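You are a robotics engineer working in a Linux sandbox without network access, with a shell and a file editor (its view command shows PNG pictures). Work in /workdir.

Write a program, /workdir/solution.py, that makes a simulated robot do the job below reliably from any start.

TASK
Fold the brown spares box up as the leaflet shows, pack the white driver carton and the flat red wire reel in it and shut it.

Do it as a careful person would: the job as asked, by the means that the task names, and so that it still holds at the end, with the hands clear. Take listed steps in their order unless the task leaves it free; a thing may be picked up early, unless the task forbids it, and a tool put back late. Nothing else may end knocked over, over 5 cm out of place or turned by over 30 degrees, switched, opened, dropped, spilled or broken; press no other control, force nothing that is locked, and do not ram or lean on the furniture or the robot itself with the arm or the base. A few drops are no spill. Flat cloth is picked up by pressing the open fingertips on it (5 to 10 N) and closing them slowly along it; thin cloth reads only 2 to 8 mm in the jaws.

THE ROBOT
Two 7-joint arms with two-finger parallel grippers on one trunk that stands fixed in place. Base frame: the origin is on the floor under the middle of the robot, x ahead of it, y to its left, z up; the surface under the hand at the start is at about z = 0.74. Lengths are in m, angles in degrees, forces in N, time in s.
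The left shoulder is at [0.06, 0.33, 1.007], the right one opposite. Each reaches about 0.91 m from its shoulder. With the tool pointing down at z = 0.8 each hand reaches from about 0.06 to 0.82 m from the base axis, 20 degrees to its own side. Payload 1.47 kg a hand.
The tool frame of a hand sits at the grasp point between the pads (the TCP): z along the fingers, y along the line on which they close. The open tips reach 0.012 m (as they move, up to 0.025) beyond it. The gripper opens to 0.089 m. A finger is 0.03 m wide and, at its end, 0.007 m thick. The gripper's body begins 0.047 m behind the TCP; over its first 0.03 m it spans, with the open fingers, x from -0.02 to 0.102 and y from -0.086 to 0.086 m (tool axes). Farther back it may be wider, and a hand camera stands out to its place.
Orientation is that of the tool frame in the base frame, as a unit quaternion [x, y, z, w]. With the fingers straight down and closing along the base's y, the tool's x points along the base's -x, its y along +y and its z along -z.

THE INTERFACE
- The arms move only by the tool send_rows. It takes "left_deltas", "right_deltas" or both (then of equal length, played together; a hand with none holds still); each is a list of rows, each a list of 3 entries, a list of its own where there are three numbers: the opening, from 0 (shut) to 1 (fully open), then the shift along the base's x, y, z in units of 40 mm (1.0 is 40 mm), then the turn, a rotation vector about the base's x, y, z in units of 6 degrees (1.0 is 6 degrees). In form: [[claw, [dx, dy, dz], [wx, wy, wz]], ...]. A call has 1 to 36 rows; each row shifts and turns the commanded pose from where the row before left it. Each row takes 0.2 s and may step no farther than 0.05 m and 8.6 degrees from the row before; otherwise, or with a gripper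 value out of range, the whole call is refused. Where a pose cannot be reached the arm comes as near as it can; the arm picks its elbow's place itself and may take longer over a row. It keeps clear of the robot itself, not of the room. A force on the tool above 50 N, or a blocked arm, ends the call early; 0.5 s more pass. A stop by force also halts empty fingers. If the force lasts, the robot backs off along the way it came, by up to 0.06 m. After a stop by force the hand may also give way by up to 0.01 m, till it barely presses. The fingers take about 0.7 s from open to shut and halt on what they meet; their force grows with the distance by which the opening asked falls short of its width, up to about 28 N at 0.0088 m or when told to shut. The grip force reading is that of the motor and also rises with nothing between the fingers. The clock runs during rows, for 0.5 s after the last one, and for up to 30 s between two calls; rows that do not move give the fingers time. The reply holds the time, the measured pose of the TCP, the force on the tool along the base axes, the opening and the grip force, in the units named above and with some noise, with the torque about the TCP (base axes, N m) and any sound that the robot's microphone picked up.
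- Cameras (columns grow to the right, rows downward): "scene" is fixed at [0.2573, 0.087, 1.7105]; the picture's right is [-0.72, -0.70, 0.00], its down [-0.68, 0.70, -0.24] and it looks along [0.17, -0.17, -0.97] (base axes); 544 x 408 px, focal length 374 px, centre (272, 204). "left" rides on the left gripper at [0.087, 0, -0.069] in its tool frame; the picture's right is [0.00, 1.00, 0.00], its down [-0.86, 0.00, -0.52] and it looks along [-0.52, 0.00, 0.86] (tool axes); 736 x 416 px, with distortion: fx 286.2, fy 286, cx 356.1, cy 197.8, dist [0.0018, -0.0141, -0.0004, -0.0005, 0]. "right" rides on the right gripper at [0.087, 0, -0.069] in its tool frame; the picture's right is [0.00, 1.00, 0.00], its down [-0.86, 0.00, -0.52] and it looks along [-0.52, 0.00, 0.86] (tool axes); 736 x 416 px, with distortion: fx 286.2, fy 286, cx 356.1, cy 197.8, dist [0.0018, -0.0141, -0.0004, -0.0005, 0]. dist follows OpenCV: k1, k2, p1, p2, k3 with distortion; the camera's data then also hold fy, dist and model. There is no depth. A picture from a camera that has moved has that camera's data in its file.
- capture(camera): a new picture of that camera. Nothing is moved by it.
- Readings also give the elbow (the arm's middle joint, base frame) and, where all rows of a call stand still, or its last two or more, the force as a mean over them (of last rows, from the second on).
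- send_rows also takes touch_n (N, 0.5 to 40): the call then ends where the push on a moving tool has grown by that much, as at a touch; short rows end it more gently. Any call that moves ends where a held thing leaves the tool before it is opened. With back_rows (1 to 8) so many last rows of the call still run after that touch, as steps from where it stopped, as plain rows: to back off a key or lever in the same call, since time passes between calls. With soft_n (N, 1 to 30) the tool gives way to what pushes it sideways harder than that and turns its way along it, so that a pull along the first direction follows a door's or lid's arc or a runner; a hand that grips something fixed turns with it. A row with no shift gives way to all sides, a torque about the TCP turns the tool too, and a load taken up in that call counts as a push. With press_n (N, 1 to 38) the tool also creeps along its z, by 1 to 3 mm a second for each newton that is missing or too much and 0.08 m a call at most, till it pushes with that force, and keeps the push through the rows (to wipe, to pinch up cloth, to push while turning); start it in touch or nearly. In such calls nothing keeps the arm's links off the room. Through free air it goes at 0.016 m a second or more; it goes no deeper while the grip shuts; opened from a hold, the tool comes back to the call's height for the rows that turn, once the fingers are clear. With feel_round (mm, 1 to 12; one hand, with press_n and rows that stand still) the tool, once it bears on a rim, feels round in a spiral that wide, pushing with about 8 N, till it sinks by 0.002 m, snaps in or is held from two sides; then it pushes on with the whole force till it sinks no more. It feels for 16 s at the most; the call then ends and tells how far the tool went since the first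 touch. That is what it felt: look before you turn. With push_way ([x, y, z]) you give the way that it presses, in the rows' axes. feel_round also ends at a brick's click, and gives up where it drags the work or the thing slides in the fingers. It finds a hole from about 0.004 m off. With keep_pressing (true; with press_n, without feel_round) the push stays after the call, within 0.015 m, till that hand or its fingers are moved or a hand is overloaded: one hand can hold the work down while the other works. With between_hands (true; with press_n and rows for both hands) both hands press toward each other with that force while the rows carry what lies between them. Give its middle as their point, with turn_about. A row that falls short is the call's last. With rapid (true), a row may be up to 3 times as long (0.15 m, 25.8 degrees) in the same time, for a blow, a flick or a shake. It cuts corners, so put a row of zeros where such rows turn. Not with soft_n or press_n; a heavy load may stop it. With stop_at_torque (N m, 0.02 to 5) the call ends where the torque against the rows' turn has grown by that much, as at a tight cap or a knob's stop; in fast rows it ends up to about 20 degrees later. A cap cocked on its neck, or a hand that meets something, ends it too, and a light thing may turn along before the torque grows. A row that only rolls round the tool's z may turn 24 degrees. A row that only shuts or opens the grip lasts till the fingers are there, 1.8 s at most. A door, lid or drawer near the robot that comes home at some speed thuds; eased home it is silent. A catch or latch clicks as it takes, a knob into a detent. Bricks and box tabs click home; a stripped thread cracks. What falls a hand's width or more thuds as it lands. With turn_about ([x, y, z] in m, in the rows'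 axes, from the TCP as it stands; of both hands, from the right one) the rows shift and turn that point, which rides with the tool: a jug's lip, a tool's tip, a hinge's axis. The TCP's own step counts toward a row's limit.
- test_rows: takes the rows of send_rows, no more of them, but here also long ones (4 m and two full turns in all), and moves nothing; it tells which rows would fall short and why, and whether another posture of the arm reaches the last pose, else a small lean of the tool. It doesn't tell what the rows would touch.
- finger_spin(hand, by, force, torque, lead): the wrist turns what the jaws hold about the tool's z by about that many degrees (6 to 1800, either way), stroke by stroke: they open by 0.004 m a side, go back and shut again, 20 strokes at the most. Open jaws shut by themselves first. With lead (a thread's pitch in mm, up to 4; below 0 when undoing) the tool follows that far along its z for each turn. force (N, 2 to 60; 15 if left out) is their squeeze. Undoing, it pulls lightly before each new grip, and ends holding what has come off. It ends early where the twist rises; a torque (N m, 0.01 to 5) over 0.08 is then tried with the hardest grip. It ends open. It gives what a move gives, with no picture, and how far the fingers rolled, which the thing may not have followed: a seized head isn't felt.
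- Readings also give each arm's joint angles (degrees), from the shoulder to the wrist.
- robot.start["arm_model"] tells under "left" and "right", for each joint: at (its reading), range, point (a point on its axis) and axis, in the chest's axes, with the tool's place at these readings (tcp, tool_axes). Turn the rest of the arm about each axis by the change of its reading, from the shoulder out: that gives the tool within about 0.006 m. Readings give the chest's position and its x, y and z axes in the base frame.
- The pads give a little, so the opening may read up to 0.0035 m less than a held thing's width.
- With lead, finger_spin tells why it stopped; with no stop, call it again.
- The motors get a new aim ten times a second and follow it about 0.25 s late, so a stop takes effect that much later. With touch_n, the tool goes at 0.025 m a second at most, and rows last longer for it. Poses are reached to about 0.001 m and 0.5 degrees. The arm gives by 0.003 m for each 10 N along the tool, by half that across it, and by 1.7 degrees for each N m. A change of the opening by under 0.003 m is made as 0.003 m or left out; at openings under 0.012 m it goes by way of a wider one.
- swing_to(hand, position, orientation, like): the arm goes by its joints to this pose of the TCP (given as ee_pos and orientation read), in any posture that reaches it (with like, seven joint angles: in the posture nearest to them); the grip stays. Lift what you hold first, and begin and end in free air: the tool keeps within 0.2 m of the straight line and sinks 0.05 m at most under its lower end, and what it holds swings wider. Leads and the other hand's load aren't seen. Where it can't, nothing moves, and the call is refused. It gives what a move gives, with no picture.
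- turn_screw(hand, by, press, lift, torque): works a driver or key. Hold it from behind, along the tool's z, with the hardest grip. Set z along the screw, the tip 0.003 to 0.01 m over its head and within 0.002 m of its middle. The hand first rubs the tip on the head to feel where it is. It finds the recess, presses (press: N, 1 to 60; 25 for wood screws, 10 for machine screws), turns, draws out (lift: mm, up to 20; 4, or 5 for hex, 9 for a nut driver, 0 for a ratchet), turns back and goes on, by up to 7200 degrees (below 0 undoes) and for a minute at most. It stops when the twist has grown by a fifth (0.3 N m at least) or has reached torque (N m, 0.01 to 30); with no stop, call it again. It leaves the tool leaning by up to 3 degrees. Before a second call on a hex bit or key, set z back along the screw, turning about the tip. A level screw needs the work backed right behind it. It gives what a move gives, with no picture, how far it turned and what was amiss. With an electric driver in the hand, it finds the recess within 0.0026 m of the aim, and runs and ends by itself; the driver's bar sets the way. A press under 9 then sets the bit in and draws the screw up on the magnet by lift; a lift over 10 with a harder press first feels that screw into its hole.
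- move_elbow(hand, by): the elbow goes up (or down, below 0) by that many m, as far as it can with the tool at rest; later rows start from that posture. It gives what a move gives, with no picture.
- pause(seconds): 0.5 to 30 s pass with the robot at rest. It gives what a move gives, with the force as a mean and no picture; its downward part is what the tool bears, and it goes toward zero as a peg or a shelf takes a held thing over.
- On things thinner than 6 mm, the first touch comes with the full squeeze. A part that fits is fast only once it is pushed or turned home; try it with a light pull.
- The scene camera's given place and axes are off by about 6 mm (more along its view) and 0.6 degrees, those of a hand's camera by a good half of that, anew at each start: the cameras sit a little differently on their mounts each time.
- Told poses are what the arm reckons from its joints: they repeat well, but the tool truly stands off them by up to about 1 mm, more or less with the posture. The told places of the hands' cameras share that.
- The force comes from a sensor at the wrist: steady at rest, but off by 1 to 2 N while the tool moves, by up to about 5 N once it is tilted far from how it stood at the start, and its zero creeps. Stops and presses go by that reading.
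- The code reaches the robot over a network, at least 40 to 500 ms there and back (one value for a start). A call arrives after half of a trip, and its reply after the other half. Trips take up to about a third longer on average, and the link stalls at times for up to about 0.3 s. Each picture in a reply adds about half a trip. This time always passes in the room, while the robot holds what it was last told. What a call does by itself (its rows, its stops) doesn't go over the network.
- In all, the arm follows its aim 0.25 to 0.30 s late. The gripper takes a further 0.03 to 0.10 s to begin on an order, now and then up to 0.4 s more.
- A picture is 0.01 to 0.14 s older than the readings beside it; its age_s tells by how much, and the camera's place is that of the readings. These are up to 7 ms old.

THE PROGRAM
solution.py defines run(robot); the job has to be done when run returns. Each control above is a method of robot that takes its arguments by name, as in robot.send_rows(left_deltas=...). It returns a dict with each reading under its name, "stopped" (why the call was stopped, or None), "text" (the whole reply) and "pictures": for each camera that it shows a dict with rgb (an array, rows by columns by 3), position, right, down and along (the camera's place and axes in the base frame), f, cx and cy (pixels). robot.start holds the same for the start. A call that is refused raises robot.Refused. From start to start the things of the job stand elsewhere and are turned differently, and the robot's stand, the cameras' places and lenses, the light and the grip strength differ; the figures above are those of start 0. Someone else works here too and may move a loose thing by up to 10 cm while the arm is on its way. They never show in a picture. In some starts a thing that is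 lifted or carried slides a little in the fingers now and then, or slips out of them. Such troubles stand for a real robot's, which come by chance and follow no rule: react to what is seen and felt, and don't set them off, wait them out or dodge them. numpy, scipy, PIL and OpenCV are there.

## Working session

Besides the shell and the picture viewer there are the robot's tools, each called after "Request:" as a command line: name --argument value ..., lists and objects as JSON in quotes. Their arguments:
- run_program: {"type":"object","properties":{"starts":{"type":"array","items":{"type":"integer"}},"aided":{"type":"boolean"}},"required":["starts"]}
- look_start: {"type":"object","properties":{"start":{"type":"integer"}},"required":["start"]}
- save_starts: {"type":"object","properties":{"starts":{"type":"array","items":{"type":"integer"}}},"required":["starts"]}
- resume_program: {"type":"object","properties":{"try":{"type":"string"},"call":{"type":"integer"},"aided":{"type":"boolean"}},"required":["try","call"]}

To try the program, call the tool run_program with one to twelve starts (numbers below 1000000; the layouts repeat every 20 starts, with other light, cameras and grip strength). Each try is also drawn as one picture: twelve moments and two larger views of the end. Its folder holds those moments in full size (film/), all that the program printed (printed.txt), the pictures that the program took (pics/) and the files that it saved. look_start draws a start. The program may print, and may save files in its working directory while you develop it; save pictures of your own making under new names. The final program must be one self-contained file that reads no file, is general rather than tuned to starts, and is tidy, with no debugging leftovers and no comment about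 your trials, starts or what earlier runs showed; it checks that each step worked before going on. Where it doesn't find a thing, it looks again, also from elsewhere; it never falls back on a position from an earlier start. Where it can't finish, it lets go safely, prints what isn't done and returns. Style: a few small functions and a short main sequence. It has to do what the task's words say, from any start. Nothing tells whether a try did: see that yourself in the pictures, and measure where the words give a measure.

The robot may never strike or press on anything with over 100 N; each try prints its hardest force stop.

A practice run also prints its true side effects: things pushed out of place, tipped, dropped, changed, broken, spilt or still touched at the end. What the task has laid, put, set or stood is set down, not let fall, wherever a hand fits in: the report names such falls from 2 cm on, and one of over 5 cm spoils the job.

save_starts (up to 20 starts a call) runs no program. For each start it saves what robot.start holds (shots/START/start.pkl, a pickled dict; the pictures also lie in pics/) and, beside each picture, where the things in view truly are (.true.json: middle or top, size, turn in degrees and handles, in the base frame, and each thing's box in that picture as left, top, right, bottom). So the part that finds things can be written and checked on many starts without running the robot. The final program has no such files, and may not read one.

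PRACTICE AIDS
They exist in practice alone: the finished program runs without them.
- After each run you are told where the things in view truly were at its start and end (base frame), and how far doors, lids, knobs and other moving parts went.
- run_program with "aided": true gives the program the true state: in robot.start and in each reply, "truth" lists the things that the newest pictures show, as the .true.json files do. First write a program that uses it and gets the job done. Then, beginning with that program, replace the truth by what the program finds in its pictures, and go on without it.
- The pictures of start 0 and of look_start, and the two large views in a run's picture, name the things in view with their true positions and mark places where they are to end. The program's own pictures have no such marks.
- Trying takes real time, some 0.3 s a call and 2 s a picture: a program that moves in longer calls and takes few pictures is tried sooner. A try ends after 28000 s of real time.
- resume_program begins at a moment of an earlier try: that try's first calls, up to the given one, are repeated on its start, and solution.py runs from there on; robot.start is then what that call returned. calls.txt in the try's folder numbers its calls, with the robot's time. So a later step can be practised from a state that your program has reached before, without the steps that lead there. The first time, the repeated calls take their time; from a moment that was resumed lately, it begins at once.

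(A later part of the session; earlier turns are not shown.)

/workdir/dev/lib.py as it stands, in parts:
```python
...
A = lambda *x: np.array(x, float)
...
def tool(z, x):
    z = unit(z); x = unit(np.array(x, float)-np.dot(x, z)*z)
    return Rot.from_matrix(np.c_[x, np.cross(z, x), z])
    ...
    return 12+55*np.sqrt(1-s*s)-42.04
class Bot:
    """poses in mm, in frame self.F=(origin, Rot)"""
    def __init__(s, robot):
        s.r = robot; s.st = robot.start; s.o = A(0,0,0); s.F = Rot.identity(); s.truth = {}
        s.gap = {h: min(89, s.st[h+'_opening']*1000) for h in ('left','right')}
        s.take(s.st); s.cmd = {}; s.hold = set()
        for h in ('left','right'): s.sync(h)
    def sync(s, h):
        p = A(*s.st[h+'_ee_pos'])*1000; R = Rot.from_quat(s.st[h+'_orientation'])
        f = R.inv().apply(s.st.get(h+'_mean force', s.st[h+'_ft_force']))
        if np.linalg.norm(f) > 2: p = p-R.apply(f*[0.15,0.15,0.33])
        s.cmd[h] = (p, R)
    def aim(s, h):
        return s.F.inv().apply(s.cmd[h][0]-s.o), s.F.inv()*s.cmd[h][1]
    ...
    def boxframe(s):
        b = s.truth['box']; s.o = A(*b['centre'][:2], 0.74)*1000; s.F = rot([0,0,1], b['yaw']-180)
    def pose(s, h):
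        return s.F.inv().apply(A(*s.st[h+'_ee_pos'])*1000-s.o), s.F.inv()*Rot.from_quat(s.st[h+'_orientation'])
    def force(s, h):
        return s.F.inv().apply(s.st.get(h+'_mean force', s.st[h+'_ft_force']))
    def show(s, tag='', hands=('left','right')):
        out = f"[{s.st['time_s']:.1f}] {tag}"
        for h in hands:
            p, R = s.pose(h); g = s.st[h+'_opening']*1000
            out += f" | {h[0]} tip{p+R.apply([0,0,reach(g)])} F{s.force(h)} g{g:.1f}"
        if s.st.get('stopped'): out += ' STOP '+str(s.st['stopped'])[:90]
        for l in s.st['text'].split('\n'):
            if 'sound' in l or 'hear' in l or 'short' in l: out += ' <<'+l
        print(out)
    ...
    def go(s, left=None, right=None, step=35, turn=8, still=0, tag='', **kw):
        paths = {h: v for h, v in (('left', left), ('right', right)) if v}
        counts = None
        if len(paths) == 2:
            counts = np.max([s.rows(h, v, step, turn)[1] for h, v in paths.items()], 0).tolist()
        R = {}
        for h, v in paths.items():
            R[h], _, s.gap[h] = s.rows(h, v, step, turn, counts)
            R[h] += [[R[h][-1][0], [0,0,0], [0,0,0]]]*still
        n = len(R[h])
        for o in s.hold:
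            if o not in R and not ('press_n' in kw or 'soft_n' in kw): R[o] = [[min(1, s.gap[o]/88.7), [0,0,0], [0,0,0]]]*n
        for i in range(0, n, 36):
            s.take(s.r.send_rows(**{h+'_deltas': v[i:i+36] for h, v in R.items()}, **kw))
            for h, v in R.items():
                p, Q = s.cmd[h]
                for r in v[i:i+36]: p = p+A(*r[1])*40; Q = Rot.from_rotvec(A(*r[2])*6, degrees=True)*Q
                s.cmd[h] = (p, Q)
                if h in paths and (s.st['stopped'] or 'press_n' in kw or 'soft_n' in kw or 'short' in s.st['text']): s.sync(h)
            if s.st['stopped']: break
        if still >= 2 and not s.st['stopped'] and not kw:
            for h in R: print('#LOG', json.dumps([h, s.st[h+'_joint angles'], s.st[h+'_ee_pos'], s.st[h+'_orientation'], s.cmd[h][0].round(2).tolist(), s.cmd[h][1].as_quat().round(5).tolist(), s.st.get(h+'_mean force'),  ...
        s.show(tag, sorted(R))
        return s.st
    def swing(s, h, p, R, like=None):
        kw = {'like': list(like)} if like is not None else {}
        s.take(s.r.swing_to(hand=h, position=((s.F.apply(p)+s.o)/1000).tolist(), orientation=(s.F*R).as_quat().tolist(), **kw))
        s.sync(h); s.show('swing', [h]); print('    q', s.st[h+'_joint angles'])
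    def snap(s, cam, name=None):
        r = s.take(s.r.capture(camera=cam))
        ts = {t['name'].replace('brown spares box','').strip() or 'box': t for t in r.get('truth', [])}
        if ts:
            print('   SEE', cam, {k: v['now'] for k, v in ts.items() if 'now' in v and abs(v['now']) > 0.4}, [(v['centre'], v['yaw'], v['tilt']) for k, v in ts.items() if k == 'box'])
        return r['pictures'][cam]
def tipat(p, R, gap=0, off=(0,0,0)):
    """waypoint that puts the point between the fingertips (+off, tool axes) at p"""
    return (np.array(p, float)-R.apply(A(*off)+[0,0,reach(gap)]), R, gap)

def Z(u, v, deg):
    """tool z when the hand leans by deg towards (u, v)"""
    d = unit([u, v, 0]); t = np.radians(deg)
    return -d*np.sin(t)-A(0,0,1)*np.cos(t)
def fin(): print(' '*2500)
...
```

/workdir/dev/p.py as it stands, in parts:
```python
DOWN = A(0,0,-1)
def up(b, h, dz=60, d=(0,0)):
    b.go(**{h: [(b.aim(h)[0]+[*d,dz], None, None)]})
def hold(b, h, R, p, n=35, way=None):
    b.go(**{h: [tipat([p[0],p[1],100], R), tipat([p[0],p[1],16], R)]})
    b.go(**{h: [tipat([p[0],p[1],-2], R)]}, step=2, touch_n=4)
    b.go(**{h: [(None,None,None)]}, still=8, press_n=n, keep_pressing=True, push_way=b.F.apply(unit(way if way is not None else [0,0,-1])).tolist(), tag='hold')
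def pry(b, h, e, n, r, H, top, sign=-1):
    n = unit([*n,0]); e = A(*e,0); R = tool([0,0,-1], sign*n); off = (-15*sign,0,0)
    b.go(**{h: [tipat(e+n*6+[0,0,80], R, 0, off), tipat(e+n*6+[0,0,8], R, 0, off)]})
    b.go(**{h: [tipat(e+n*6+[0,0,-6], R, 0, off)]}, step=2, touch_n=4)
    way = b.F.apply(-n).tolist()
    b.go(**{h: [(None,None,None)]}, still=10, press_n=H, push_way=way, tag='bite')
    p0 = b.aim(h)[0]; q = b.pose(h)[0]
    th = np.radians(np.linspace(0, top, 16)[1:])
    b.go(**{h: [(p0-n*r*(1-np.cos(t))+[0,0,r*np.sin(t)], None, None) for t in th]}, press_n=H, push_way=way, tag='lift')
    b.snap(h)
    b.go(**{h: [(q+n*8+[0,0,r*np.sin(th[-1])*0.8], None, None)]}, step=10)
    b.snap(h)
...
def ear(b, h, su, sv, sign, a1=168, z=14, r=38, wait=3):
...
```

```bash
cd /workdir; ./last 90 200
```

```text
runs/020_start0
[2.0] swing | l tip[  0.3  45.6 110.2] F[-0.1  0.4  0.1] g88.7
    q [155.2, -50.4, -109.7, 113.8, -33.0, 35.8, -134.7]
[6.4] swing | r tip[-170.4  -19.7  112.2] F[-0.3 -0.1  0. ] g88.7
    q [-4.8, -30.6, 48.8, 154.7, 29.6, 50.6, 31.0]
[8.1]  | l tip[-0.2 40.4 16. ] F[-0.1  0.3  0.2] g0.0
[10.8]  | l tip[-0.6 40.6  4.7] F[0.  0.4 1.5] g0.0 STOP stopped in row 9 (left hand): the force on the tool changed by as much as was asked; the c
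[13.5] hold | l tip[-0.  40.2  3. ] F[-2.6  8.1 29. ] g0.0
[15.4]  | r tip[-168.    -9.8    8.9] F[-0.4 -0.3 -0.2] g0.0
[17.5]  | r tip[-167.9   -9.6    0.6] F[-0.4 -0.1  0.1] g0.0 STOP stopped in row 7 (right hand): the force on the tool changed by as much as was asked; the 
[20.6] bite | r tip[-161.7  -10.4    0.6] F[-13.   -3.5  11.4] g0.0
[24.5] lift | r tip[-142.1  -12.2   41.4] F[-9.1 -4.1  4.4] g0.0
   SEE right {'right side': 47.8} [([0.465, -0.13, 0.741], 169.0, 0)]
[26.6]  | r tip[-166.3   -9.4   36.5] F[-0.4  0.1 -0.5] g0.0
   SEE right {'right side': 20.4} [([0.465, -0.13, 0.741], 169.0, 0)]
[28.4]  | r tip[-165.4   -8.5    6.9] F[-0.3 -0.2 -0.2] g0.0
[34.5] folded | r tip[-72.5  -8.7  34.9] F[-3.1 -1.4  3.2] g0.0
   SEE right {'right side': 135.7, 'right front ear': -2.5, 'right back ear': -2.5} [([0.465, -0.131, 0.741], 169.0, 0)]
[49.4] free | r tip[-134.1   -8.7  103.9] F[-0.3 -0.   0. ] g0.0
   SEE right {'right side': 80.5, 'right front ear': -1.2, 'right back ear': -1.2} [([0.465, -0.131, 0.741], 170.0, 0)]
[51.8]  | l tip[ -7.9 100.8  79.6] F[-0.2  0.2  0.1] g0.0
   SEE right {'right side': 80.3, 'right front ear': -1.2, 'right back ear': -1.2} [([0.463, -0.126, 0.742], 170.0, 0)]
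[56.2]  | r tip[-96.1  -8.6  17.2] F[-0.2  0.3  0.1] g50.0
[58.0] pinch | r tip[-89.4  -9.1  16.8] F[ 0.1  0.1 -0.3] g2.7
   SEE right {'right side': 90.6, 'right back ear': -1.2, 'right front ear': -1.2} [([0.465, -0.126, 0.742], 170.0, 0)]
[60.7] moved | r tip[-87.6  -9.8  16.8] F[-0.2 -0.1 -0.1] g2.7
   SEE right {'right side': 90.2, 'right back ear': -1.2, 'right front ear': -1.2} [([0.429, -0.121, 0.742], 180.0, 0)]
[63.2]  | r tip[-87.4  -9.8  18.6] F[-0.1 -0.2 -0.4] g50.0
[64.7]  | r tip[-88.9  -9.6 108.2] F[ 0.  -0.2 -0.4] g50.0
   SEE right {'right side': 80.5, 'right back ear': -1.2, 'right front ear': -1.2} [([0.429, -0.121, 0.741], 180.0, 0)]
[68.5]  | r tip[103.8 -61.1 111.7] F[-0.1  0.2  0. ] g0.0
[70.6]  | l tip[-6.4 45.3  4.1] F[-0.8  2.3  6.7] g0.0
[72.1]  | l tip[-6.3 45.2  4.5] F[-0.5  1.5  3.2] g0.0 STOP stopped in row 3 (left hand): the force on the tool changed by as much as was asked; the c
[74.8] hold | l tip[-5.6 44.1  2.9] F[-5.3  9.6 29.9] g0.0
[76.8]  | r tip[170.5 -10.1  10.3] F[-0.2  0.  -0.3] g0.0
[79.1]  | r tip[170.1 -10.5   0.7] F[-0.3  0.1 -0.3] g0.0 STOP stopped in row 7 (right hand): the force on the tool changed by as much as was asked; the 
[82.2] bite | r tip[160.6 -13.5   4.7] F[10.7 -0.7 -0.1] g0.0
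[86.1] lift | r tip[135.1 -13.1  47.4] F[ 7.  -4.   5.1] g0.0
   SEE right {'left side': 57.9, 'right front ear': -1.2, 'right side': 80.4, 'right back ear': -1.2} [([0.429, -0.125, 0.741], 179.0, 0)]
[88.3]  | r tip[163.4 -11.4  35.1] F[-0.1  0.4 -0.1] g0.0
   SEE right {'left side': 26.3, 'right front ear': -1.2, 'right side': 80.4, 'right back ear': -1.2} [([0.429, -0.125, 0.741], 179.0, 0)]
[90.7]  | r tip[164.1  -8.    2. ] F[-0.1  0.1  0. ] g0.0
[96.7] folded | r tip[74.9 -8.4 32.4] F[ 6.4 -0.4  1.9] g0.0
   SEE right {'left side': 137.6, 'left front ear': -5.9, 'right front ear': -1.2, 'left back ear': -5.9, 'right side': 80.4, 'right back ear': -1.2} [([0.429, -0.126, 0.741], 179.0, 0)]
[111.7] free | r tip[132.8  -8.4  99.2] F[-0.4  0.   0.1] g0.0
   SEE right {'right front ear': -1.2, 'left side': 81.7, 'right side': 80.4, 'left front ear': -0.8, 'left back ear': -0.8, 'right back ear': -1.2} [([0.429, -0.126, 0.741], 179.0, 0)]
[114.5]  | r tip[ 127.7 -109.2   11.2] F[-0.3  0.1 -0.3] g0.0
[119.2] ear | r tip[ 64.  -38.2  11. ] F[-0.6  0.1 -0.4] g0.0
   SEE right {'left back ear': 165.5, 'left side': 77.2, 'right front ear': -1.1, 'right side': 80.4, 'left front ear': -0.8, 'right back ear': -1.2} [([0.429, -0.126, 0.741], 179.0, 0)]
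[127.2] free | r tip[  60.9 -102.3  101.7] F[-0.3  0.1 -0.3] g0.0
   SEE right {'left back ear': 96.7, 'right front ear': -1.1, 'right side': 80.4, 'left front ear': -0.8, 'left side': 76.6, 'right back ear': -1.1} [([0.429, -0.126, 0.741], 179.0, 0)]
[130.4]  | r tip[-136.2 -109.    11.2] F[ 0.   0.1 -0.3] g0.0
[135.1] ear | r tip[-80.3 -49.9   5.3] F[ -8.3 -21.7  -2. ] g0.0
   SEE right {'right back ear': 13.9, 'right side': 97.3, 'front wall': 0.6, 'right front ear': -1.1, 'left side': 76.6, 'left back ear': 96.5, 'left front ear': -0.8} [([0.455, -0.091, 0.741], -177.0
[143.0] free | r tip[ -70.  -102.3  100.8] F[-0.5 -0.1  0. ] g0.0
   SEE right {'right side': 80.5, 'right back ear': 14.5, 'right front ear': -1.1, 'left side': 76.6, 'left back ear': 96.4, 'left front ear': -0.8} [([0.462, -0.095, 0.741], -171.0, 0)]
```

View /workdir/runs/020_start0/film.png

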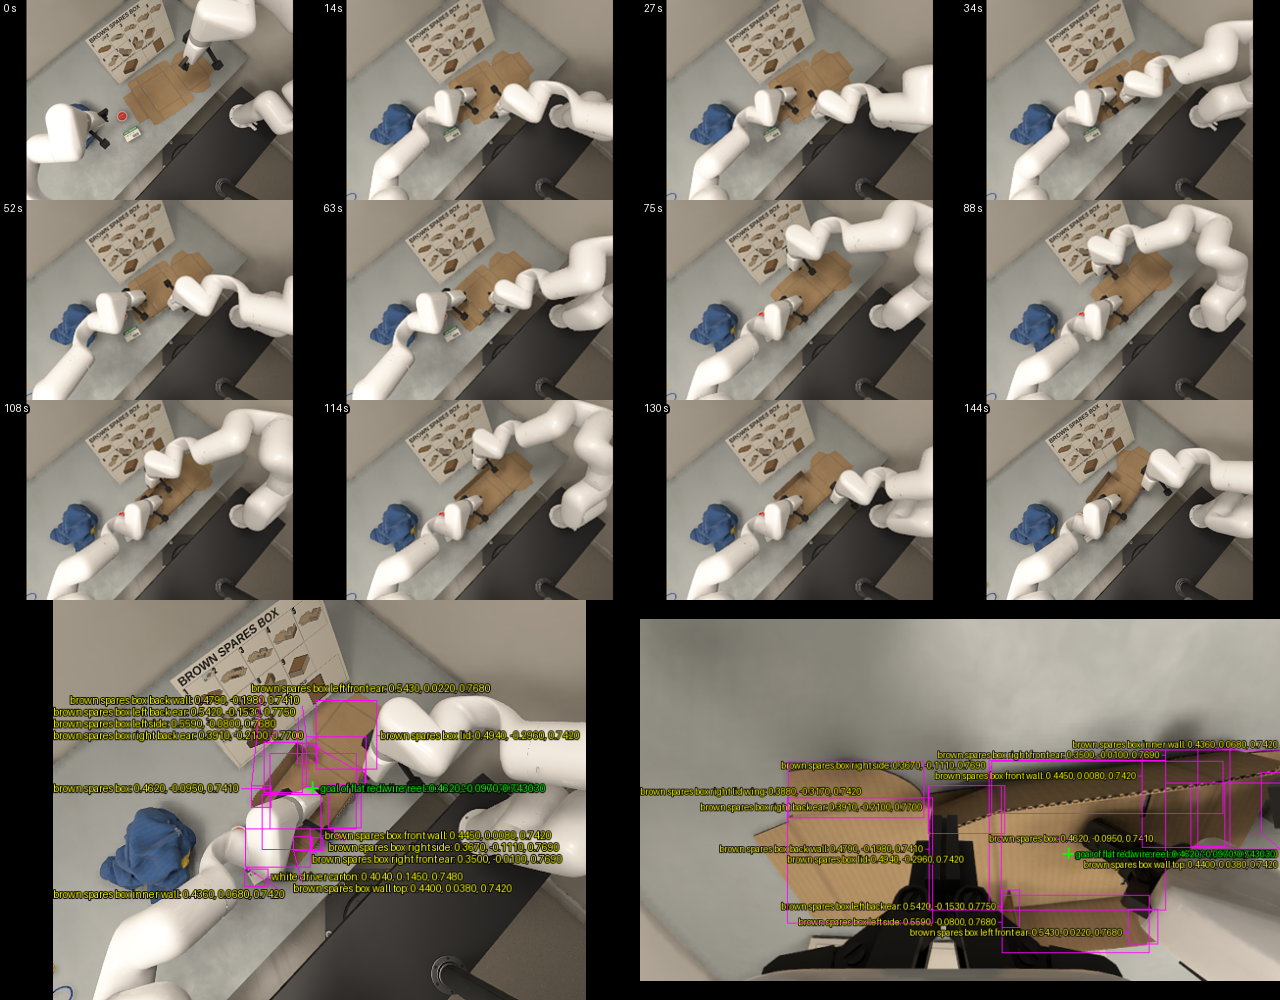

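```bash
cd /workdir; tail -14 runs/020_start0/calls.txt; ls runs/020_start0/pics | grep png | tail -5; cat > mont <<'E'
#!/usr/bin/env python3
import sys,glob,cv2,numpy as np,re
run=glob.glob('/workdir/runs/'+sys.argv[1]+'*')[0]
fs=[sorted(glob.glob(f'{run}/pics/{int(a):03d}_*.png'))[0] if a.isdigit() else glob.glob(f'{run}/{a}*')[0] for a in sys.argv[2:]]
ims=[cv2.resize(cv2.imread(f),(736,416)) for f in fs]
for im,f in zip(ims,fs): cv2.putText(im,f.split('/')[-1],(5,20),0,0.6,(0,255,255),2)
if len(ims)%2 and len(ims)>1: ims.append(ims[0]*0)
cv2.imwrite('/workdir/tmp/m.png',np.vstack([np.hstack(ims[i:i+2]) for i in range(0,len(ims),2)]))
E
chmod +x mont; ./mont 020 50 52 55 57
```

```text
44 111.7 s send_rows
45 112.0 s capture
46 114.5 s send_rows
47 119.2 s send_rows
48 123.0 s pause
49 123.4 s capture
50 127.2 s send_rows
51 127.6 s capture
52 130.4 s send_rows
53 135.1 s send_rows
54 139.0 s pause
55 139.4 s capture
56 143.0 s send_rows
57 143.4 s capture
060_right.png
066_right.png
068_right.png
074_right.png
076_right.pngTraceback (most recent call last):
  File "/workdir/./mont", line 4, in <module>
    fs=[sorted(glob.glob(f'{run}/pics/{int(a):03d}_*.png'))[0] if a.isdigit() else glob.glob(f'{run}/{a}*')[0] for a in sys.argv[2:]]
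        ~~~~~~~~~~~~~~~~~~~~~~~~~~~~~~~~~~~~~~~~~~~~~~~~~~~^^^
IndexError: list index out of range
```

```bash
cd /workdir; cat > mont <<'E'
#!/usr/bin/env python3
import sys,glob,cv2,numpy as np,re
run=sorted(glob.glob('/workdir/runs/'+(sys.argv[1] if sys.argv[1]!='l' else '')+'*'))[-1]
allp=sorted(glob.glob(f'{run}/pics/*.png'))
fs=[allp[int(a)] if a[0]=='-' else sorted(glob.glob(f'{run}/pics/{int(a):03d}_*.png'))[0] if a.isdigit() else glob.glob(f'{run}/{a}*')[0] for a in sys.argv[2:]]
ims=[cv2.resize(cv2.imread(f),(736,416)) for f in fs]
for im,f in zip(ims,fs): cv2.putText(im,f.split('/')[-1],(5,20),0,0.6,(0,255,255),2)
if len(ims)%2 and len(ims)>1: ims.append(ims[0]*0)
cv2.imwrite('/workdir/tmp/m.png',np.vstack([np.hstack(ims[i:i+2]) for i in range(0,len(ims),2)]))
E
./mont 020 -4 -3 -2 -1
```

```text
(no output)
```

View /workdir/tmp/m.png

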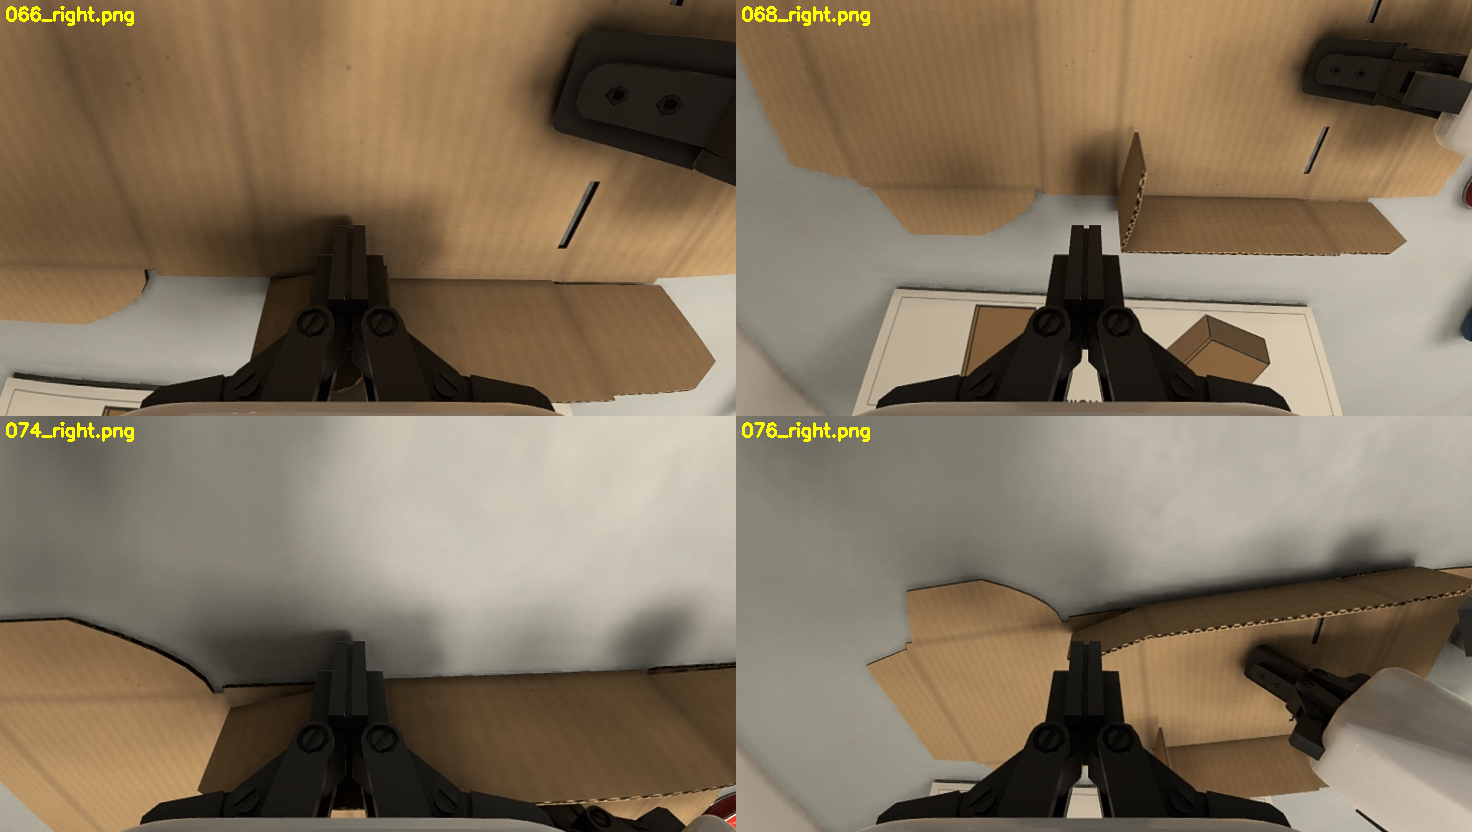

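```bash
cd /workdir; python3 - <<'E'
s=open('dev/lib.py').read()
s=s.replace("""if h in paths and (s.st['stopped'] or 'press_n' in kw or 'soft_n' in kw or 'short' in s.st['text']): s.sync(h)""",
"""if h in paths and (s.st['stopped'] or 'press_n' in kw or 'soft_n' in kw or 'short' in s.st['text'] or (i+36 >= n and np.linalg.norm(s.force(h)) < 1.2)): s.sync(h)""")
s=s.replace("""        if still >= 2 and not s.st['stopped'] and not kw:
            for h in R: print('#LOG', json.dumps([h, s.st[h+'_joint angles'], s.st[h+'_ee_pos'], s.st[h+'_orientation'], s.cmd[h][0].round(2).tolist(), s.cmd[h][1].as_quat().round(5).tolist(), s.st.get(h+'_mean force'), s.st[h+'_ft_torque'], s.gap[h]]))
""","")
s=s.replace("""print('   SEE', cam, {k: v['now'] for k, v in ts.items() if 'now' in v and abs(v['now']) > 0.4}, [(v['centre'], v['yaw'], v['tilt']) for k, v in ts.items() if k == 'box'])""",
"""print('   SEE', ' '.join(f"{AB.get(k,k)}={v['now']}" for k, v in sorted(ts.items()) if 'now' in v and abs(v['now']) > 1.4), [(v['centre'], v['yaw'], v['tilt']) for k, v in ts.items() if k == 'box'])""")
s=s.replace("class Bot:","""AB = {'right side':'Sn','left side':'Sf','right back ear':'Enb','left back ear':'Efb','right front ear':'Enf','left front ear':'Eff','front wall':'FW','wall top':'WT','inner wall':'IW','back wall':'BW','lid':'LID','right lid wing':'Wn','left lid wing':'Wf','lid flap':'FL'}
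class Bot:""")
s=s.replace("out += ' STOP '+str(s.st['stopped'])[:90]","out += ' STOP '+str(s.st['stopped'])[15:75]")
open('dev/lib.py','w').write(s)
E
cat > dev/e9.py <<'E'
def run(robot):
    b = Bot(robot); b.snap('right'); b.boxframe(); print(robot.start['text'][:1500])
    h='right'; su=-1; sv=-1; r=38
    R = tool(DOWN, [-1,0,0]); c = A(su*93, sv*73, 14)
    def at(a):
        t = np.radians(a); d = A(-su*np.sin(t), sv*np.cos(t), 0); n = A(-su*np.cos(t), -sv*np.sin(t), 0)
        s = max(15*abs(n[0])+6*abs(n[1]), 8*abs(n[0])+13*abs(n[1]))
        return c+r*d-n*(1.5+s)
    p = at(0)+[su*22,0,0]
    b.go(**{h: [tipat([*p[:2],100], R), tipat(p, R)]})
    for a in (-12,0,8,16,24,32,45,60,90):
        b.go(**{h: [tipat(at(a), R)]}, step=8, still=2, tag=f'ear {a}')
        b.snap(h)
    fin()
E
./mk p e9
```

```text
(no output)
```

Request:
resume_program --try "020_start0" --call 51 --aided true

```text
start 0: the program ran to its end; ended at 151 s after 20 calls; force stops 0; side effects: spares box is still touched; spares box right back ear is still touched; picture: runs/021_start0/film.png
truly, at the start (base frame, m): brown spares box middle [0.463, -0.128, 0.741], turned 169.0 degrees; white driver carton middle [0.403, 0.142, 0.748], turned -105.0 degrees; brown spares box inside top [0.462, -0.13, 0.743], turned 169.0 degrees; flat red wire reel middle [0.507, 0.115, 0.748], turned -106.0 degrees; blue workshop t-shirt middle [0.628, 0.308, 0.784], its own corners (two of the hem, then the upper outer ends) [[0.722, 0.316, 0.744], [0.618, 0.289, 0.742], [0.708, 0.437, 0.752], [0.697, 0.248, 0.741]], the middle of its top edge [0.517, 0.34, 0.744], 12% lying open; brown spares box inner wall middle [0.495, 0.034, 0.741], turned to -0.0 degrees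 (shut 90.0, open 0.0); brown spares box wall top middle [0.489, 0.005, 0.741], turned to -0.0 degrees (shut 90.0, open 0.0); brown spares box back wall middle [0.443, -0.23, 0.741], turned to -0.0 degrees (shut 90.0, open 0.0); brown spares box right back ear middle [0.326, -0.206, 0.741], turned to 0.0 degrees (shut 90.0, open 0.0); brown spares box lid middle [0.423, -0.327, 0.741], turned to 0.0 degrees (shut 90.0, open 0.0); brown spares box front wall middle [0.483, -0.026, 0.741], turned to -0.0 degrees (shut 90.0, open 0.0); brown spares box right lid wing middle [0.317, -0.31, 0.741], turned to 0.0 degrees (shut 90.0, open 0.0); brown spares box right front ear middle [0.366, -0.004, 0.741], turned to -0.0 degrees (shut 90.0, open 0.0); brown spares box right side middle [0.346, -0.105, 0.741], turned to -0.0 degrees (shut 90.0, open 0.0); brown spares box left back ear middle [0.56, -0.252, 0.741], turned to 0.0 degrees (shut 90.0, open 0.0); brown spares box left lid wing middle [0.529, -0.352, 0.741], turned to 0.0 degrees (shut 90.0, open 0.0)
truly, at the end (base frame, m): brown spares box middle [0.43, -0.127, 0.741], turned 179.0 degrees; white driver carton middle [0.403, 0.142, 0.748], turned -105.0 degrees; brown spares box inside top [0.43, -0.128, 0.743], turned 179.0 degrees; flat red wire reel middle [0.507, 0.115, 0.748], turned -106.0 degrees; brown spares box right back ear middle [0.367, -0.198, 0.768], turned to 90.8 degrees (shut 90.0, open 0.0); brown spares box front wall middle [0.432, -0.022, 0.742], turned to 0.1 degrees (shut 90.0, open 0.0); brown spares box back wall middle [0.428, -0.231, 0.741], turned to 0.0 degrees (shut 90.0, open 0.0); brown spares box wall top middle [0.433, 0.009, 0.742], turned to -0.0 degrees (shut 90.0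, open 0.0); brown spares box right side middle [0.339, -0.125, 0.769], turned to 91.6 degrees (shut 90.0, open 0.0); brown spares box right front ear middle [0.341, -0.022, 0.769], turned to -1.1 degrees (shut 90.0, open 0.0); brown spares box inner wall middle [0.433, 0.039, 0.742], turned to -0.0 degrees (shut 90.0, open 0.0); brown spares box left front ear middle [0.53, -0.026, 0.768], turned to -0.8 degrees (shut 90.0, open 0.0); brown spares box left side middle [0.528, -0.129, 0.768], turned to 76.6 degrees (shut 90.0, open 0.0); brown spares box left back ear middle [0.498, -0.198, 0.775], turned to 96.7 degrees (shut 90.0, open 0.0); brown spares box lid middle [0.426, -0.33, 0.742], turned to -0.0 degrees (shut 90.0, open 0.0); brown spares box right lid wing middle [0.318, -0.331, 0.742], turned to 0.0 degrees (shut 90.0, open 0.0)
truly, parts that move: brown spares box inner wall turns from 90 (shut) to 0 (open) degrees: -0 at the start, -0 to -0 on the way, -0 at the end; brown spares box wall top turns from 90 (shut) to 0 (open) degrees: -0 at the start, -0 to -0 on the way, -0 at the end; brown spares box back wall turns from 90 (shut) to 0 (open) degrees: -0 at the start, -0.1 to -0 on the way, 0 at the end; brown spares box right back ear turns from 90 (shut) to 0 (open) degrees: 0 at the start, -2.5 to 91 on the way, 90.8 at the end; brown spares box lid turns from 90 (shut) to 0 (open) degrees: 0 at the start, 0 to 0 on the way, -0 at the end; brown spares box front wall turns from 90 (shut) to 0 (open) degrees: -0 at the start, -0 to 0.1 on the way, 0.1 at the end; brown spares box right lid wing turns from 90 (shut) to 0 (open) degrees: 0 at the start, 0 to 0 on the way, 0 at the end; brown spares box right front ear turns from 90 (shut) to 0 (open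) degrees: -0 at the start, -2.5 to -0 on the way, -1.1 at the end
```

```bash
cd /workdir; ./last 90 200
```

```text
runs/021_start0
   SEE Efb=96.7 Sf=76.6 Sn=80.4 [([0.429, -0.126, 0.741], 179.0, 0)]
taken
[131.0]  | r tip[-130.9 -111.7   14.3] F[-0.1  0.1 -0.3] g0.0
[132.7] ear -12 | r tip[-118.1 -106.3   13.3] F[-0.1  0.  -0.1] g0.0
   SEE Efb=96.7 Sf=76.6 Sn=80.4 [([0.429, -0.126, 0.741], 179.0, 0)]
[134.8] ear 0 | r tip[-109.3 -111.1   14.8] F[-0.4 -0.  -0.2] g0.0
   SEE Efb=96.7 Sf=76.6 Enb=5.5 Sn=85.7 [([0.429, -0.126, 0.741], 179.0, 0)]
[136.8] ear 8 | r tip[-104.5 -113.    13.4] F[-0.6  0.3 -0.2] g0.0
   SEE Efb=96.7 Sf=76.6 Enb=6.7 Sn=89.9 [([0.429, -0.126, 0.741], 179.0, 0)]
[138.9] ear 16 | r tip[ -99.7 -114.1   13.4] F[-1.4  0.  -0.4] g0.0
   SEE Efb=96.7 Sf=76.6 Enb=13.1 Sn=90.7 [([0.429, -0.126, 0.741], 179.0, 0)]
[140.9] ear 24 | r tip[ -94.3 -115.1   14. ] F[-1.2  0.2 -0.5] g0.0
   SEE Efb=96.7 Sf=76.6 Enb=20.4 Sn=91.0 [([0.429, -0.126, 0.741], 179.0, 0)]
[142.9] ear 32 | r tip[ -88.2 -114.3   14.1] F[-1.3 -0.2 -0.2] g0.0
   SEE Efb=96.7 Sf=76.6 Enb=28.6 Sn=91.6 [([0.429, -0.126, 0.741], 179.0, 0)]
[145.2] ear 45 | r tip[ -78.  -111.9   14.7] F[-1.  -0.3  0.1] g0.0
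   SEE Efb=96.7 Sf=76.6 Enb=42.1 Sn=91.2 [([0.43, -0.127, 0.741], 179.0, 0)]
[147.5] ear 60 | r tip[ -72.2 -107.7   13.6] F[-8.4 -4.7  5. ] g0.0
   SEE Efb=96.7 Sf=76.6 Enb=51.7 Sn=92.5 [([0.43, -0.127, 0.741], 179.0, 0)]
[149.8] ear 90 | r tip[-55.  -86.9  13.6] F[-0.2 -1.   0. ] g0.0
   SEE Efb=96.7 Sf=76.6 Enb=90.8 Sn=91.6 [([0.43, -0.127, 0.741], 179.0, 0)]
```

```bash
cd /workdir; python3 - <<'E'
s=open('dev/lib.py').read()
s=s.replace("""g{g:.1f}\"""","""g{g:.1f} e{A(*s.st[h+'_elbow'])[:2]*100} j7 {s.st[h+'_joint angles'][6]:.0f}\"""")
open('dev/lib.py','w').write(s)
s=open('dev/p.py').read()
s=s.replace("""def ear(b, h, su, sv, sign, a1=168, z=14, r=38, wait=3):
    R = tool(DOWN, [sign,0,0])""","""def ear(b, h, su, sv, x, a1=162, z=14, r=38, wait=0):
    R = tool(Z(su,0,6), x)""")
s=s.replace("s = max(15*abs(n[0])+6*abs(n[1]), 8*abs(n[0])+13*abs(n[1]))","m = abs(R.inv().apply(n)); s = max(15*m[0]+6*m[1], 8*m[0]+13*m[1])")
s=s.replace("b.go(**{h: [tipat([*p[:2],100], R), tipat(p, R)]})\n    b.go(**{h: [tipat(at(a)","b.go(**{h: [tipat([*p[:2],100], R)]}); b.go(**{h: [tipat(p, R)]})\n    b.go(**{h: [tipat(at(a)")
s=s.replace("b.go(**{h: [tipat([p[0],p[1],100], R), tipat([p[0],p[1],16], R)]})","b.go(**{h: [tipat([p[0],p[1],100], R)]}); b.go(**{h: [tipat([p[0],p[1],16], R)]})")
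s+='''
def turn(b, h, p, xs, z=DOWN):
    p0 = b.aim(h)[0]; p1 = tipat(p, tool(z, [*xs[-1],0]))[0]
    b.go(**{h: [(p0+(p1-p0)*(i+1)/len(xs), tool(z, [*x,0]), None) for i, x in enumerate(xs)]})
'''
open('dev/p.py','w').write(s)
E
cat > dev/e10.py <<'E'
def run(robot):
    b = Bot(robot); b.snap('right'); b.boxframe()
    turn(b, 'right', [-120,-130,110], [(0,1),(1,0)])
    ear(b, 'right', -1, -1, [1,0,0])
    up(b, 'left', 110, (0,50))
    turn(b, 'left', [60,200,120], [(0,-1),(1,0),(0,1)])
    hold(b, 'right', tool(Z(0,-1,30), [1,0,0]), [0,-30], 30)
    b.snap('left'); b.boxframe()
    ear(b, 'left', 1, 1, [0,1,0])
    ear(b, 'left', -1, 1, [0,1,0])
    pry(b, 'left', (0,190.5), (0,1), 114, 7, 45, sign=1)
    fin()
E
./mk p e10
```

```text
(no output)
```

Request:
resume_program --try "020_start0" --call 51 --aided true

```text
start 0: the program ran to its end; ended at 204 s after 34 calls; force stops 0; side effects: spares box is still touched; picture: runs/022_start0/film.png
truly, at the start (base frame, m): brown spares box middle [0.463, -0.128, 0.741], turned 169.0 degrees; white driver carton middle [0.403, 0.142, 0.748], turned -105.0 degrees; brown spares box inside top [0.462, -0.13, 0.743], turned 169.0 degrees; flat red wire reel middle [0.507, 0.115, 0.748], turned -106.0 degrees; blue workshop t-shirt middle [0.628, 0.308, 0.784], its own corners (two of the hem, then the upper outer ends) [[0.722, 0.316, 0.744], [0.618, 0.289, 0.742], [0.708, 0.437, 0.752], [0.697, 0.248, 0.741]], the middle of its top edge [0.517, 0.34, 0.744], 12% lying open; brown spares box inner wall middle [0.495, 0.034, 0.741], turned to -0.0 degrees (shut 90.0, open 0.0); brown spares box wall top middle [0.489, 0.005, 0.741], turned to -0.0 degrees (shut 90.0, open 0.0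); brown spares box back wall middle [0.443, -0.23, 0.741], turned to -0.0 degrees (shut 90.0, open 0.0); brown spares box right back ear middle [0.326, -0.206, 0.741], turned to 0.0 degrees (shut 90.0, open 0.0); brown spares box lid middle [0.423, -0.327, 0.741], turned to 0.0 degrees (shut 90.0, open 0.0); brown spares box front wall middle [0.483, -0.026, 0.741], turned to -0.0 degrees (shut 90.0, open 0.0); brown spares box right lid wing middle [0.317, -0.31, 0.741], turned to 0.0 degrees (shut 90.0, open 0.0); brown spares box right front ear middle [0.366, -0.004, 0.741], turned to -0.0 degrees (shut 90.0, open 0.0); brown spares box right side middle [0.346, -0.105, 0.741], turned to -0.0 degrees (shut 90.0, open 0.0); brown spares box left back ear middle [0.56, -0.252, 0.741], turned to 0.0 degrees (shut 90.0, open 0.0); brown spares box left lid wing middle [0.529, -0.352, 0.741], turned to 0.0 degrees (shut 90.0, open 0.0)
truly, at the end (base frame, m): brown spares box middle [0.431, -0.118, 0.741], turned 179.0 degrees; white driver carton middle [0.419, 0.237, 0.748], turned -105.0 degrees; brown spares box inside top [0.431, -0.12, 0.743], turned 179.0 degrees; flat red wire reel middle [0.507, 0.115, 0.748], turned -106.0 degrees; brown spares box back wall middle [0.429, -0.223, 0.741], turned to 0.2 degrees (shut 90.0, open 0.0); brown spares box right back ear middle [0.363, -0.192, 0.773], turned to 87.1 degrees (shut 90.0, open 0.0); brown spares box left back ear middle [0.5, -0.189, 0.776], turned to 96.5 degrees (shut 90.0, open 0.0); brown spares box inner wall middle [0.434, 0.047, 0.742], turned to -0.4 degrees (shut 90.0, open 0.0); brown spares box right side middle [0.335, -0.117, 0.769], turned to 81.0 degrees (shut 90.0, open 0.0); brown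 spares box left side middle [0.53, -0.12, 0.768], turned to 74.6 degrees (shut 90.0, open 0.0); brown spares box wall top middle [0.433, 0.017, 0.742], turned to -0.6 degrees (shut 90.0, open 0.0); brown spares box front wall middle [0.433, -0.014, 0.742], turned to 0.7 degrees (shut 90.0, open 0.0); brown spares box left front ear middle [0.503, -0.046, 0.776], turned to 88.4 degrees (shut 90.0, open 0.0); brown spares box lid middle [0.428, -0.322, 0.742], turned to -0.2 degrees (shut 90.0, open 0.0); brown spares box right front ear middle [0.362, -0.03, 0.773], turned to 61.9 degrees (shut 90.0, open 0.0); brown spares box left lid wing middle [0.536, -0.327, 0.742], turned to 0.1 degrees (shut 90.0, open 0.0)
truly, parts that move: brown spares box inner wall turns from 90 (shut) to 0 (open) degrees: -0 at the start, -0.4 to -0 on the way, -0.4 at the end; brown spares box wall top turns from 90 (shut) to 0 (open) degrees: -0 at the start, -0.6 to -0 on the way, -0.6 at the end; brown spares box back wall turns from 90 (shut) to 0 (open) degrees: -0 at the start, -0 to 0.2 on the way, 0.2 at the end; brown spares box right back ear turns from 90 (shut) to 0 (open) degrees: 0 at the start, -1.1 to 159.6 on the way, 87.1 at the end; brown spares box lid turns from 90 (shut) to 0 (open) degrees: 0 at the start, -0.2 to 0 on the way, -0.2 at the end; brown spares box front wall turns from 90 (shut) to 0 (open) degrees: -0 at the start, -0 to 0.7 on the way, 0.7 at the end; brown spares box right lid wing turns from 90 (shut) to 0 (open) degrees: 0 at the start, 0 to 0 on the way, 0 at the end; brown spares box right front ear turns from 90 (shut) to 0 (open) degrees: -0 at the start, -1.1 to 117.9 on the way, 61.9 at the end
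```

```bash
cd /workdir; ./last 90 200
```

```text
runs/022_start0
   SEE Efb=96.7 Sf=76.6 Sn=80.4 [([0.429, -0.126, 0.741], 179.0, 0)]
[134.0]  | r tip[-118.1 -130.9  110.5] F[-0.3 -0.3 -0.1] g0.0 e[ -9.9 -22. ] j7 -11
[135.8]  | r tip[-131.9 -110.5   99.6] F[-0.2  0.3 -0.2] g0.0 e[-14.1 -23.5] j7 -6
[137.8]  | r tip[-132.4 -111.2   14.5] F[-0.2  0.3  0.2] g0.0 e[ -1.4 -30.7] j7 10
[142.5] ear | r tip[-63.9 -42.5  13.8] F[ 0.6 -0.  -0.1] g0.0 e[  8.9 -30. ] j7 34
   SEE Efb=96.7 Sf=76.6 Enb=159.6 Sn=76.9 [([0.429, -0.126, 0.741], 179.0, 0)]
[146.5] free | r tip[ -66.4 -103.8  103.8] F[-0.4  0.1  0. ] g0.0 e[ -3.9 -29.3] j7 8
   SEE Efb=96.7 Sf=76.6 Enb=87.2 Sn=74.3 [([0.43, -0.127, 0.741], 179.0, 0)]
[148.9]  | l tip[ -8.5 100.3  94.2] F[0.1 0.1 0.2] g0.0 e[24.2 42.6] j7 -123
[157.0]  | l tip[ 59.  199.9 120.4] F[-0.1  0.2  0.2] g0.0 e[19.3 33.7] j7 134
[158.7]  | r tip[  0.9 -29.8  99.9] F[-0.1  0.2 -0.6] g0.0 e[  8.5 -31.9] j7 -23
[160.2]  | r tip[  0.5 -30.6  16.5] F[ 0.6  0.3 -0.2] g0.0 e[ 15.7 -31.6] j7 -38
[162.7]  | r tip[ -0.6 -29.6   5.8] F[-0.   0.1  0.6] g0.0 e[ 16.7 -31.5] j7 -40 STOP 8 (right hand): the force on the tool changed by as much as 
[165.3] hold | r tip[  0.4 -29.4   3.8] F[-9.1 -2.4 26.7] g0.0 e[ 17.1 -31.6] j7 -41
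   SEE Efb=96.6 Sf=76.6 Enb=87.1 Sn=74.2 [([0.429, -0.119, 0.741], 179.0, 0)]
[168.3]  | l tip[129.8 111.7 100.3] F[-0.1 -0.1  0.2] g0.0 e[30.9 30.6] j7 144
[170.5]  | l tip[129.9 110.8  14.4] F[-0.1 -0.1  0.1] g0.0 e[33.  30.9] j7 147
[176.0] ear | l tip[65.9 41.4 13.2] F[-0.4  0.3  1. ] g0.0 e[34.7 30.1] j7 162
   SEE Efb=96.6 Eff=159.8 Sf=77.0 Enb=87.1 Sn=74.2 [([0.43, -0.118, 0.741], 179.0, 0)]
[180.0] free | l tip[ 65.5 104.6 104.2] F[-0.  -0.1  0.5] g0.0 e[32.8 36.1] j7 160
   SEE Efb=96.6 Eff=88.5 Sf=74.6 Enb=87.1 Sn=74.2 [([0.43, -0.118, 0.741], 179.0, 0)]
[182.8]  | l tip[-129.7  111.2   99. ] F[0.2 0.1 0.1] g0.0 e[18.1 36.7] j7 175
[184.2]  | l tip[-129.1  110.9   15.4] F[-0.   0.1  0.5] g0.0 e[17.8 29.5] j7 175
[187.5] ear | l tip[-50.7  82.4  14.5] F[-0.   1.2  0.8] g0.0 e[24.8 30.2] j7 175 <<left hand out of reach, approached as far as the arm can: row 12 (row 12: joint 1, 7 at its end (1 is at the shoulde
   SEE Efb=96.6 Eff=88.5 Sf=74.6 Enb=87.1 Enf=108.0 Sn=90.1 [([0.43, -0.118, 0.741], 179.0, 0)]
[189.1] free | l tip[-51.7  76.1  16.1] F[-0.1  1.2  1.5] g0.0 e[25.  29.9] j7 175 <<left hand out of reach, approached as far as the arm can: row 1 (row 1: joint 1, 7 at its end (1 is at the shoulder
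   SEE Efb=96.6 Eff=88.5 Sf=74.6 Enb=87.1 Enf=117.9 Sn=88.1 [([0.43, -0.118, 0.741], 179.0, 0)]
[192.1]  | l tip[ -0.7 211.5   7.6] F[ 0.1 -0.4  0. ] g0.0 e[23.8 37.9] j7 153
[194.2]  | l tip[ -0.7 211.3  -0.3] F[-0.1 -0.1  0.1] g0.0 e[24.2 37.7] j7 154 STOP 6 (left hand): the force on the tool changed by as much as w
[197.3] bite | l tip[  0.  207.9  -0.2] F[-1.4  5.9  2.5] g0.0 e[24.4 37.4] j7 155
[201.1] lift | l tip[  0.4 160.3  80.4] F[ 0.2 -0.9  0.1] g0.0 e[22.  36.3] j7 152
   SEE Efb=96.5 Eff=88.4 Sf=74.6 Enb=87.1 Enf=61.9 Sn=81.0 [([0.431, -0.118, 0.741], 179.0, 0)]
[203.8]  | l tip[ -1.  214.7  63.8] F[-0.3 -0.1  0.2] g0.0 e[19.9 38.4] j7 147
   SEE Efb=96.5 Eff=88.4 Sf=74.6 Enb=87.1 Enf=61.9 Sn=81.0 [([0.431, -0.118, 0.741], 179.0, 0)]
```

```bash
cd /workdir; tail -22 runs/022_start0/calls.txt | tr '\n' ';'; python3 - <<'E'
s=open('dev/lib.py').read()
s=s.replace("""e{A(*s.st[h+'_elbow'])[:2]*100} j7 {s.st[h+'_joint angles'][6]:.0f}\"""","""q{[round(q) for q in s.st[h+'_joint angles']]}".replace(', ',',')""")
s=s.replace("""        kw = {'like': list(like)} if like is not None else {}
""","""        m = 1 if h == 'left' else -1; w = s.F.apply(p-250*R.apply([0,0,1]))+s.o-[60,330*m,0]; x = (s.F*R).apply([1,0,0])
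        az = np.degrees(np.arctan2(-m*w[1], w[0])); r = np.hypot(*w[:2])
        j7 = (np.degrees(np.arctan2(m*x[1], x[0]))+az+180) % 360-180
        kw = {'like': like or [az, float(np.interp(r,[200,700],[-45,60])), 0, float(np.interp(r,[200,700],[165,40])), 0, 70, j7]}
""")
s=s.replace("; print('    q', s.st[h+'_joint angles'])","")
open('dev/lib.py','w').write(s)
s=open('dev/p.py').read()
s=s.replace("""    b.go(**{h: [(b.aim(h)[0]+[*d,dz], None, None)]})""","""    p = b.pose(h)[0]; b.go(**{h: [(p+[0,0,12], None, None), (p+[*d,dz], None, None)]})""")
s=s.replace("th = np.radians(np.linspace(0, top, 16)[1:])","th = np.radians(np.linspace(0, top, 1+int(r*np.radians(top)/3))[1:])")
open('dev/p.py','w').write(s)
E
cat > dev/e11.py <<'E'
def run(robot):
    b = Bot(robot); b.snap('left'); b.boxframe()
    b.swing('left', *tipat([-60,150,130], tool(DOWN,[1,1,0]))[:2])
    ear(b, 'left', -1, 1, [1,1,0])
    pry(b, 'left', (0,190.5), (0,1), 114, 11, 42, sign=1)
    fin()
E
./mk p e11
```

```text
64 162.7 s send_rows;65 165.3 s send_rows;66 165.7 s capture;67 168.3 s send_rows;68 170.5 s send_rows;69 176.0 s send_rows;70 176.3 s capture;71 180.0 s send_rows;72 180.3 s capture;73 182.8 s send_rows;74 184.2 s send_rows;75 187.5 s send_rows;76 187.9 s capture;77 189.1 s send_rows;78 189.5 s capture;79 192.1 s send_rows;80 194.2 s send_rows;81 197.3 s send_rows;82 201.1 s send_rows;83 201.5 s capture;84 203.8 s send_rows;85 204.1 s capture;
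```

Request:
resume_program --try "022_start0" --call 72 --aided true

```text
start 0: the program ran to its end; ended at 215 s after 15 calls; force stops 0; side effects: spares box is still touched; picture: runs/023_start0/film.png
truly, at the start (base frame, m): brown spares box middle [0.463, -0.128, 0.741], turned 169.0 degrees; white driver carton middle [0.403, 0.142, 0.748], turned -105.0 degrees; brown spares box inside top [0.462, -0.13, 0.743], turned 169.0 degrees; flat red wire reel middle [0.507, 0.115, 0.748], turned -106.0 degrees; blue workshop t-shirt middle [0.628, 0.308, 0.784], its own corners (two of the hem, then the upper outer ends) [[0.722, 0.316, 0.744], [0.618, 0.289, 0.742], [0.708, 0.437, 0.752], [0.697, 0.248, 0.741]], the middle of its top edge [0.517, 0.34, 0.744], 12% lying open; brown spares box inner wall middle [0.495, 0.034, 0.741], turned to -0.0 degrees (shut 90.0, open 0.0); brown spares box wall top middle [0.489, 0.005, 0.741], turned to -0.0 degrees (shut 90.0, open 0.0); brown spares box back wall middle [0.443, -0.23, 0.741], turned to -0.0 degrees (shut 90.0, open 0.0); brown spares box right back ear middle [0.326, -0.206, 0.741], turned to 0.0 degrees (shut 90.0, open 0.0); brown spares box lid middle [0.423, -0.327, 0.741], turned to 0.0 degrees (shut 90.0, open 0.0); brown spares box front wall middle [0.483, -0.026, 0.741], turned to -0.0 degrees (shut 90.0, open 0.0); brown spares box right lid wing middle [0.317, -0.31, 0.741], turned to 0.0 degrees (shut 90.0, open 0.0); brown spares box right front ear middle [0.366, -0.004, 0.741], turned to -0.0 degrees (shut 90.0, open 0.0); brown spares box right side middle [0.346, -0.105, 0.741], turned to -0.0 degrees (shut 90.0, open 0.0); brown spares box left back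 ear middle [0.56, -0.252, 0.741], turned to 0.0 degrees (shut 90.0, open 0.0); brown spares box left lid wing middle [0.529, -0.352, 0.741], turned to 0.0 degrees (shut 90.0, open 0.0)
truly, at the end (base frame, m): brown spares box middle [0.431, -0.119, 0.741], turned 179.0 degrees; white driver carton middle [0.419, 0.237, 0.748], turned -105.0 degrees; brown spares box inside top [0.431, -0.121, 0.743], turned 179.0 degrees; flat red wire reel middle [0.507, 0.115, 0.748], turned -106.0 degrees; brown spares box back wall middle [0.43, -0.223, 0.741], turned to 0.2 degrees (shut 90.0, open 0.0); brown spares box left back ear middle [0.501, -0.19, 0.776], turned to 96.5 degrees (shut 90.0, open 0.0); brown spares box right back ear middle [0.36, -0.193, 0.775], turned to 87.1 degrees (shut 90.0, open 0.0); brown spares box inner wall middle [0.434, 0.047, 0.745], turned to -1.6 degrees (shut 90.0, open 0.0); brown spares box left side middle [0.53, -0.12, 0.768], turned to 74.6 degrees (shut 90.0, open 0.0); brown spares box right side middle [0.333, -0.117, 0.768], turned to 76.0 degrees (shut 90.0, open 0.0); brown spares box wall top middle [0.433, 0.016, 0.742], turned to 6.8 degrees (shut 90.0, open 0.0); brown spares box front wall middle [0.433, -0.015, 0.742], turned to 0.1 degrees (shut 90.0, open 0.0); brown spares box left front ear middle [0.503, -0.046, 0.776], turned to 88.4 degrees (shut 90.0, open 0.0); brown spares box right front ear middle [0.363, -0.043, 0.775], turned to 87.6 degrees (shut 90.0, open 0.0); brown spares box lid middle [0.428, -0.322, 0.742], turned to -0.2 degrees (shut 90.0, open 0.0); brown spares box left lid wing middle [0.536, -0.327, 0.742], turned to 0.1 degrees (shut 90.0, open 0.0)
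truly, parts that move: brown spares box inner wall turns from 90 (shut) to 0 (open) degrees: -0 at the start, -1.6 to -0 on the way, -1.6 at the end; brown spares box wall top turns from 90 (shut) to 0 (open) degrees: -0 at the start, -0 to 6.8 on the way, 6.8 at the end; brown spares box back wall turns from 90 (shut) to 0 (open) degrees: -0 at the start, -0 to 0.2 on the way, 0.2 at the end; brown spares box right back ear turns from 90 (shut) to 0 (open) degrees: 0 at the start, -1.1 to 159.6 on the way, 87.1 at the end; brown spares box lid turns from 90 (shut) to 0 (open) degrees: 0 at the start, -0.2 to 0 on the way, -0.2 at the end; brown spares box front wall turns from 90 (shut) to 0 (open) degrees: -0 at the start, -0 to 0.1 on the way, 0.1 at the end; brown spares box right lid wing turns from 90 (shut) to 0 (open) degrees: 0 at the start, 0 to 0 on the way, 0 at the end; brown spares box right front ear turns from 90 (shut) to 0 (open) degrees: -0 at the start, -1.1 to 161.1 on the way, 87.6 at the end
```

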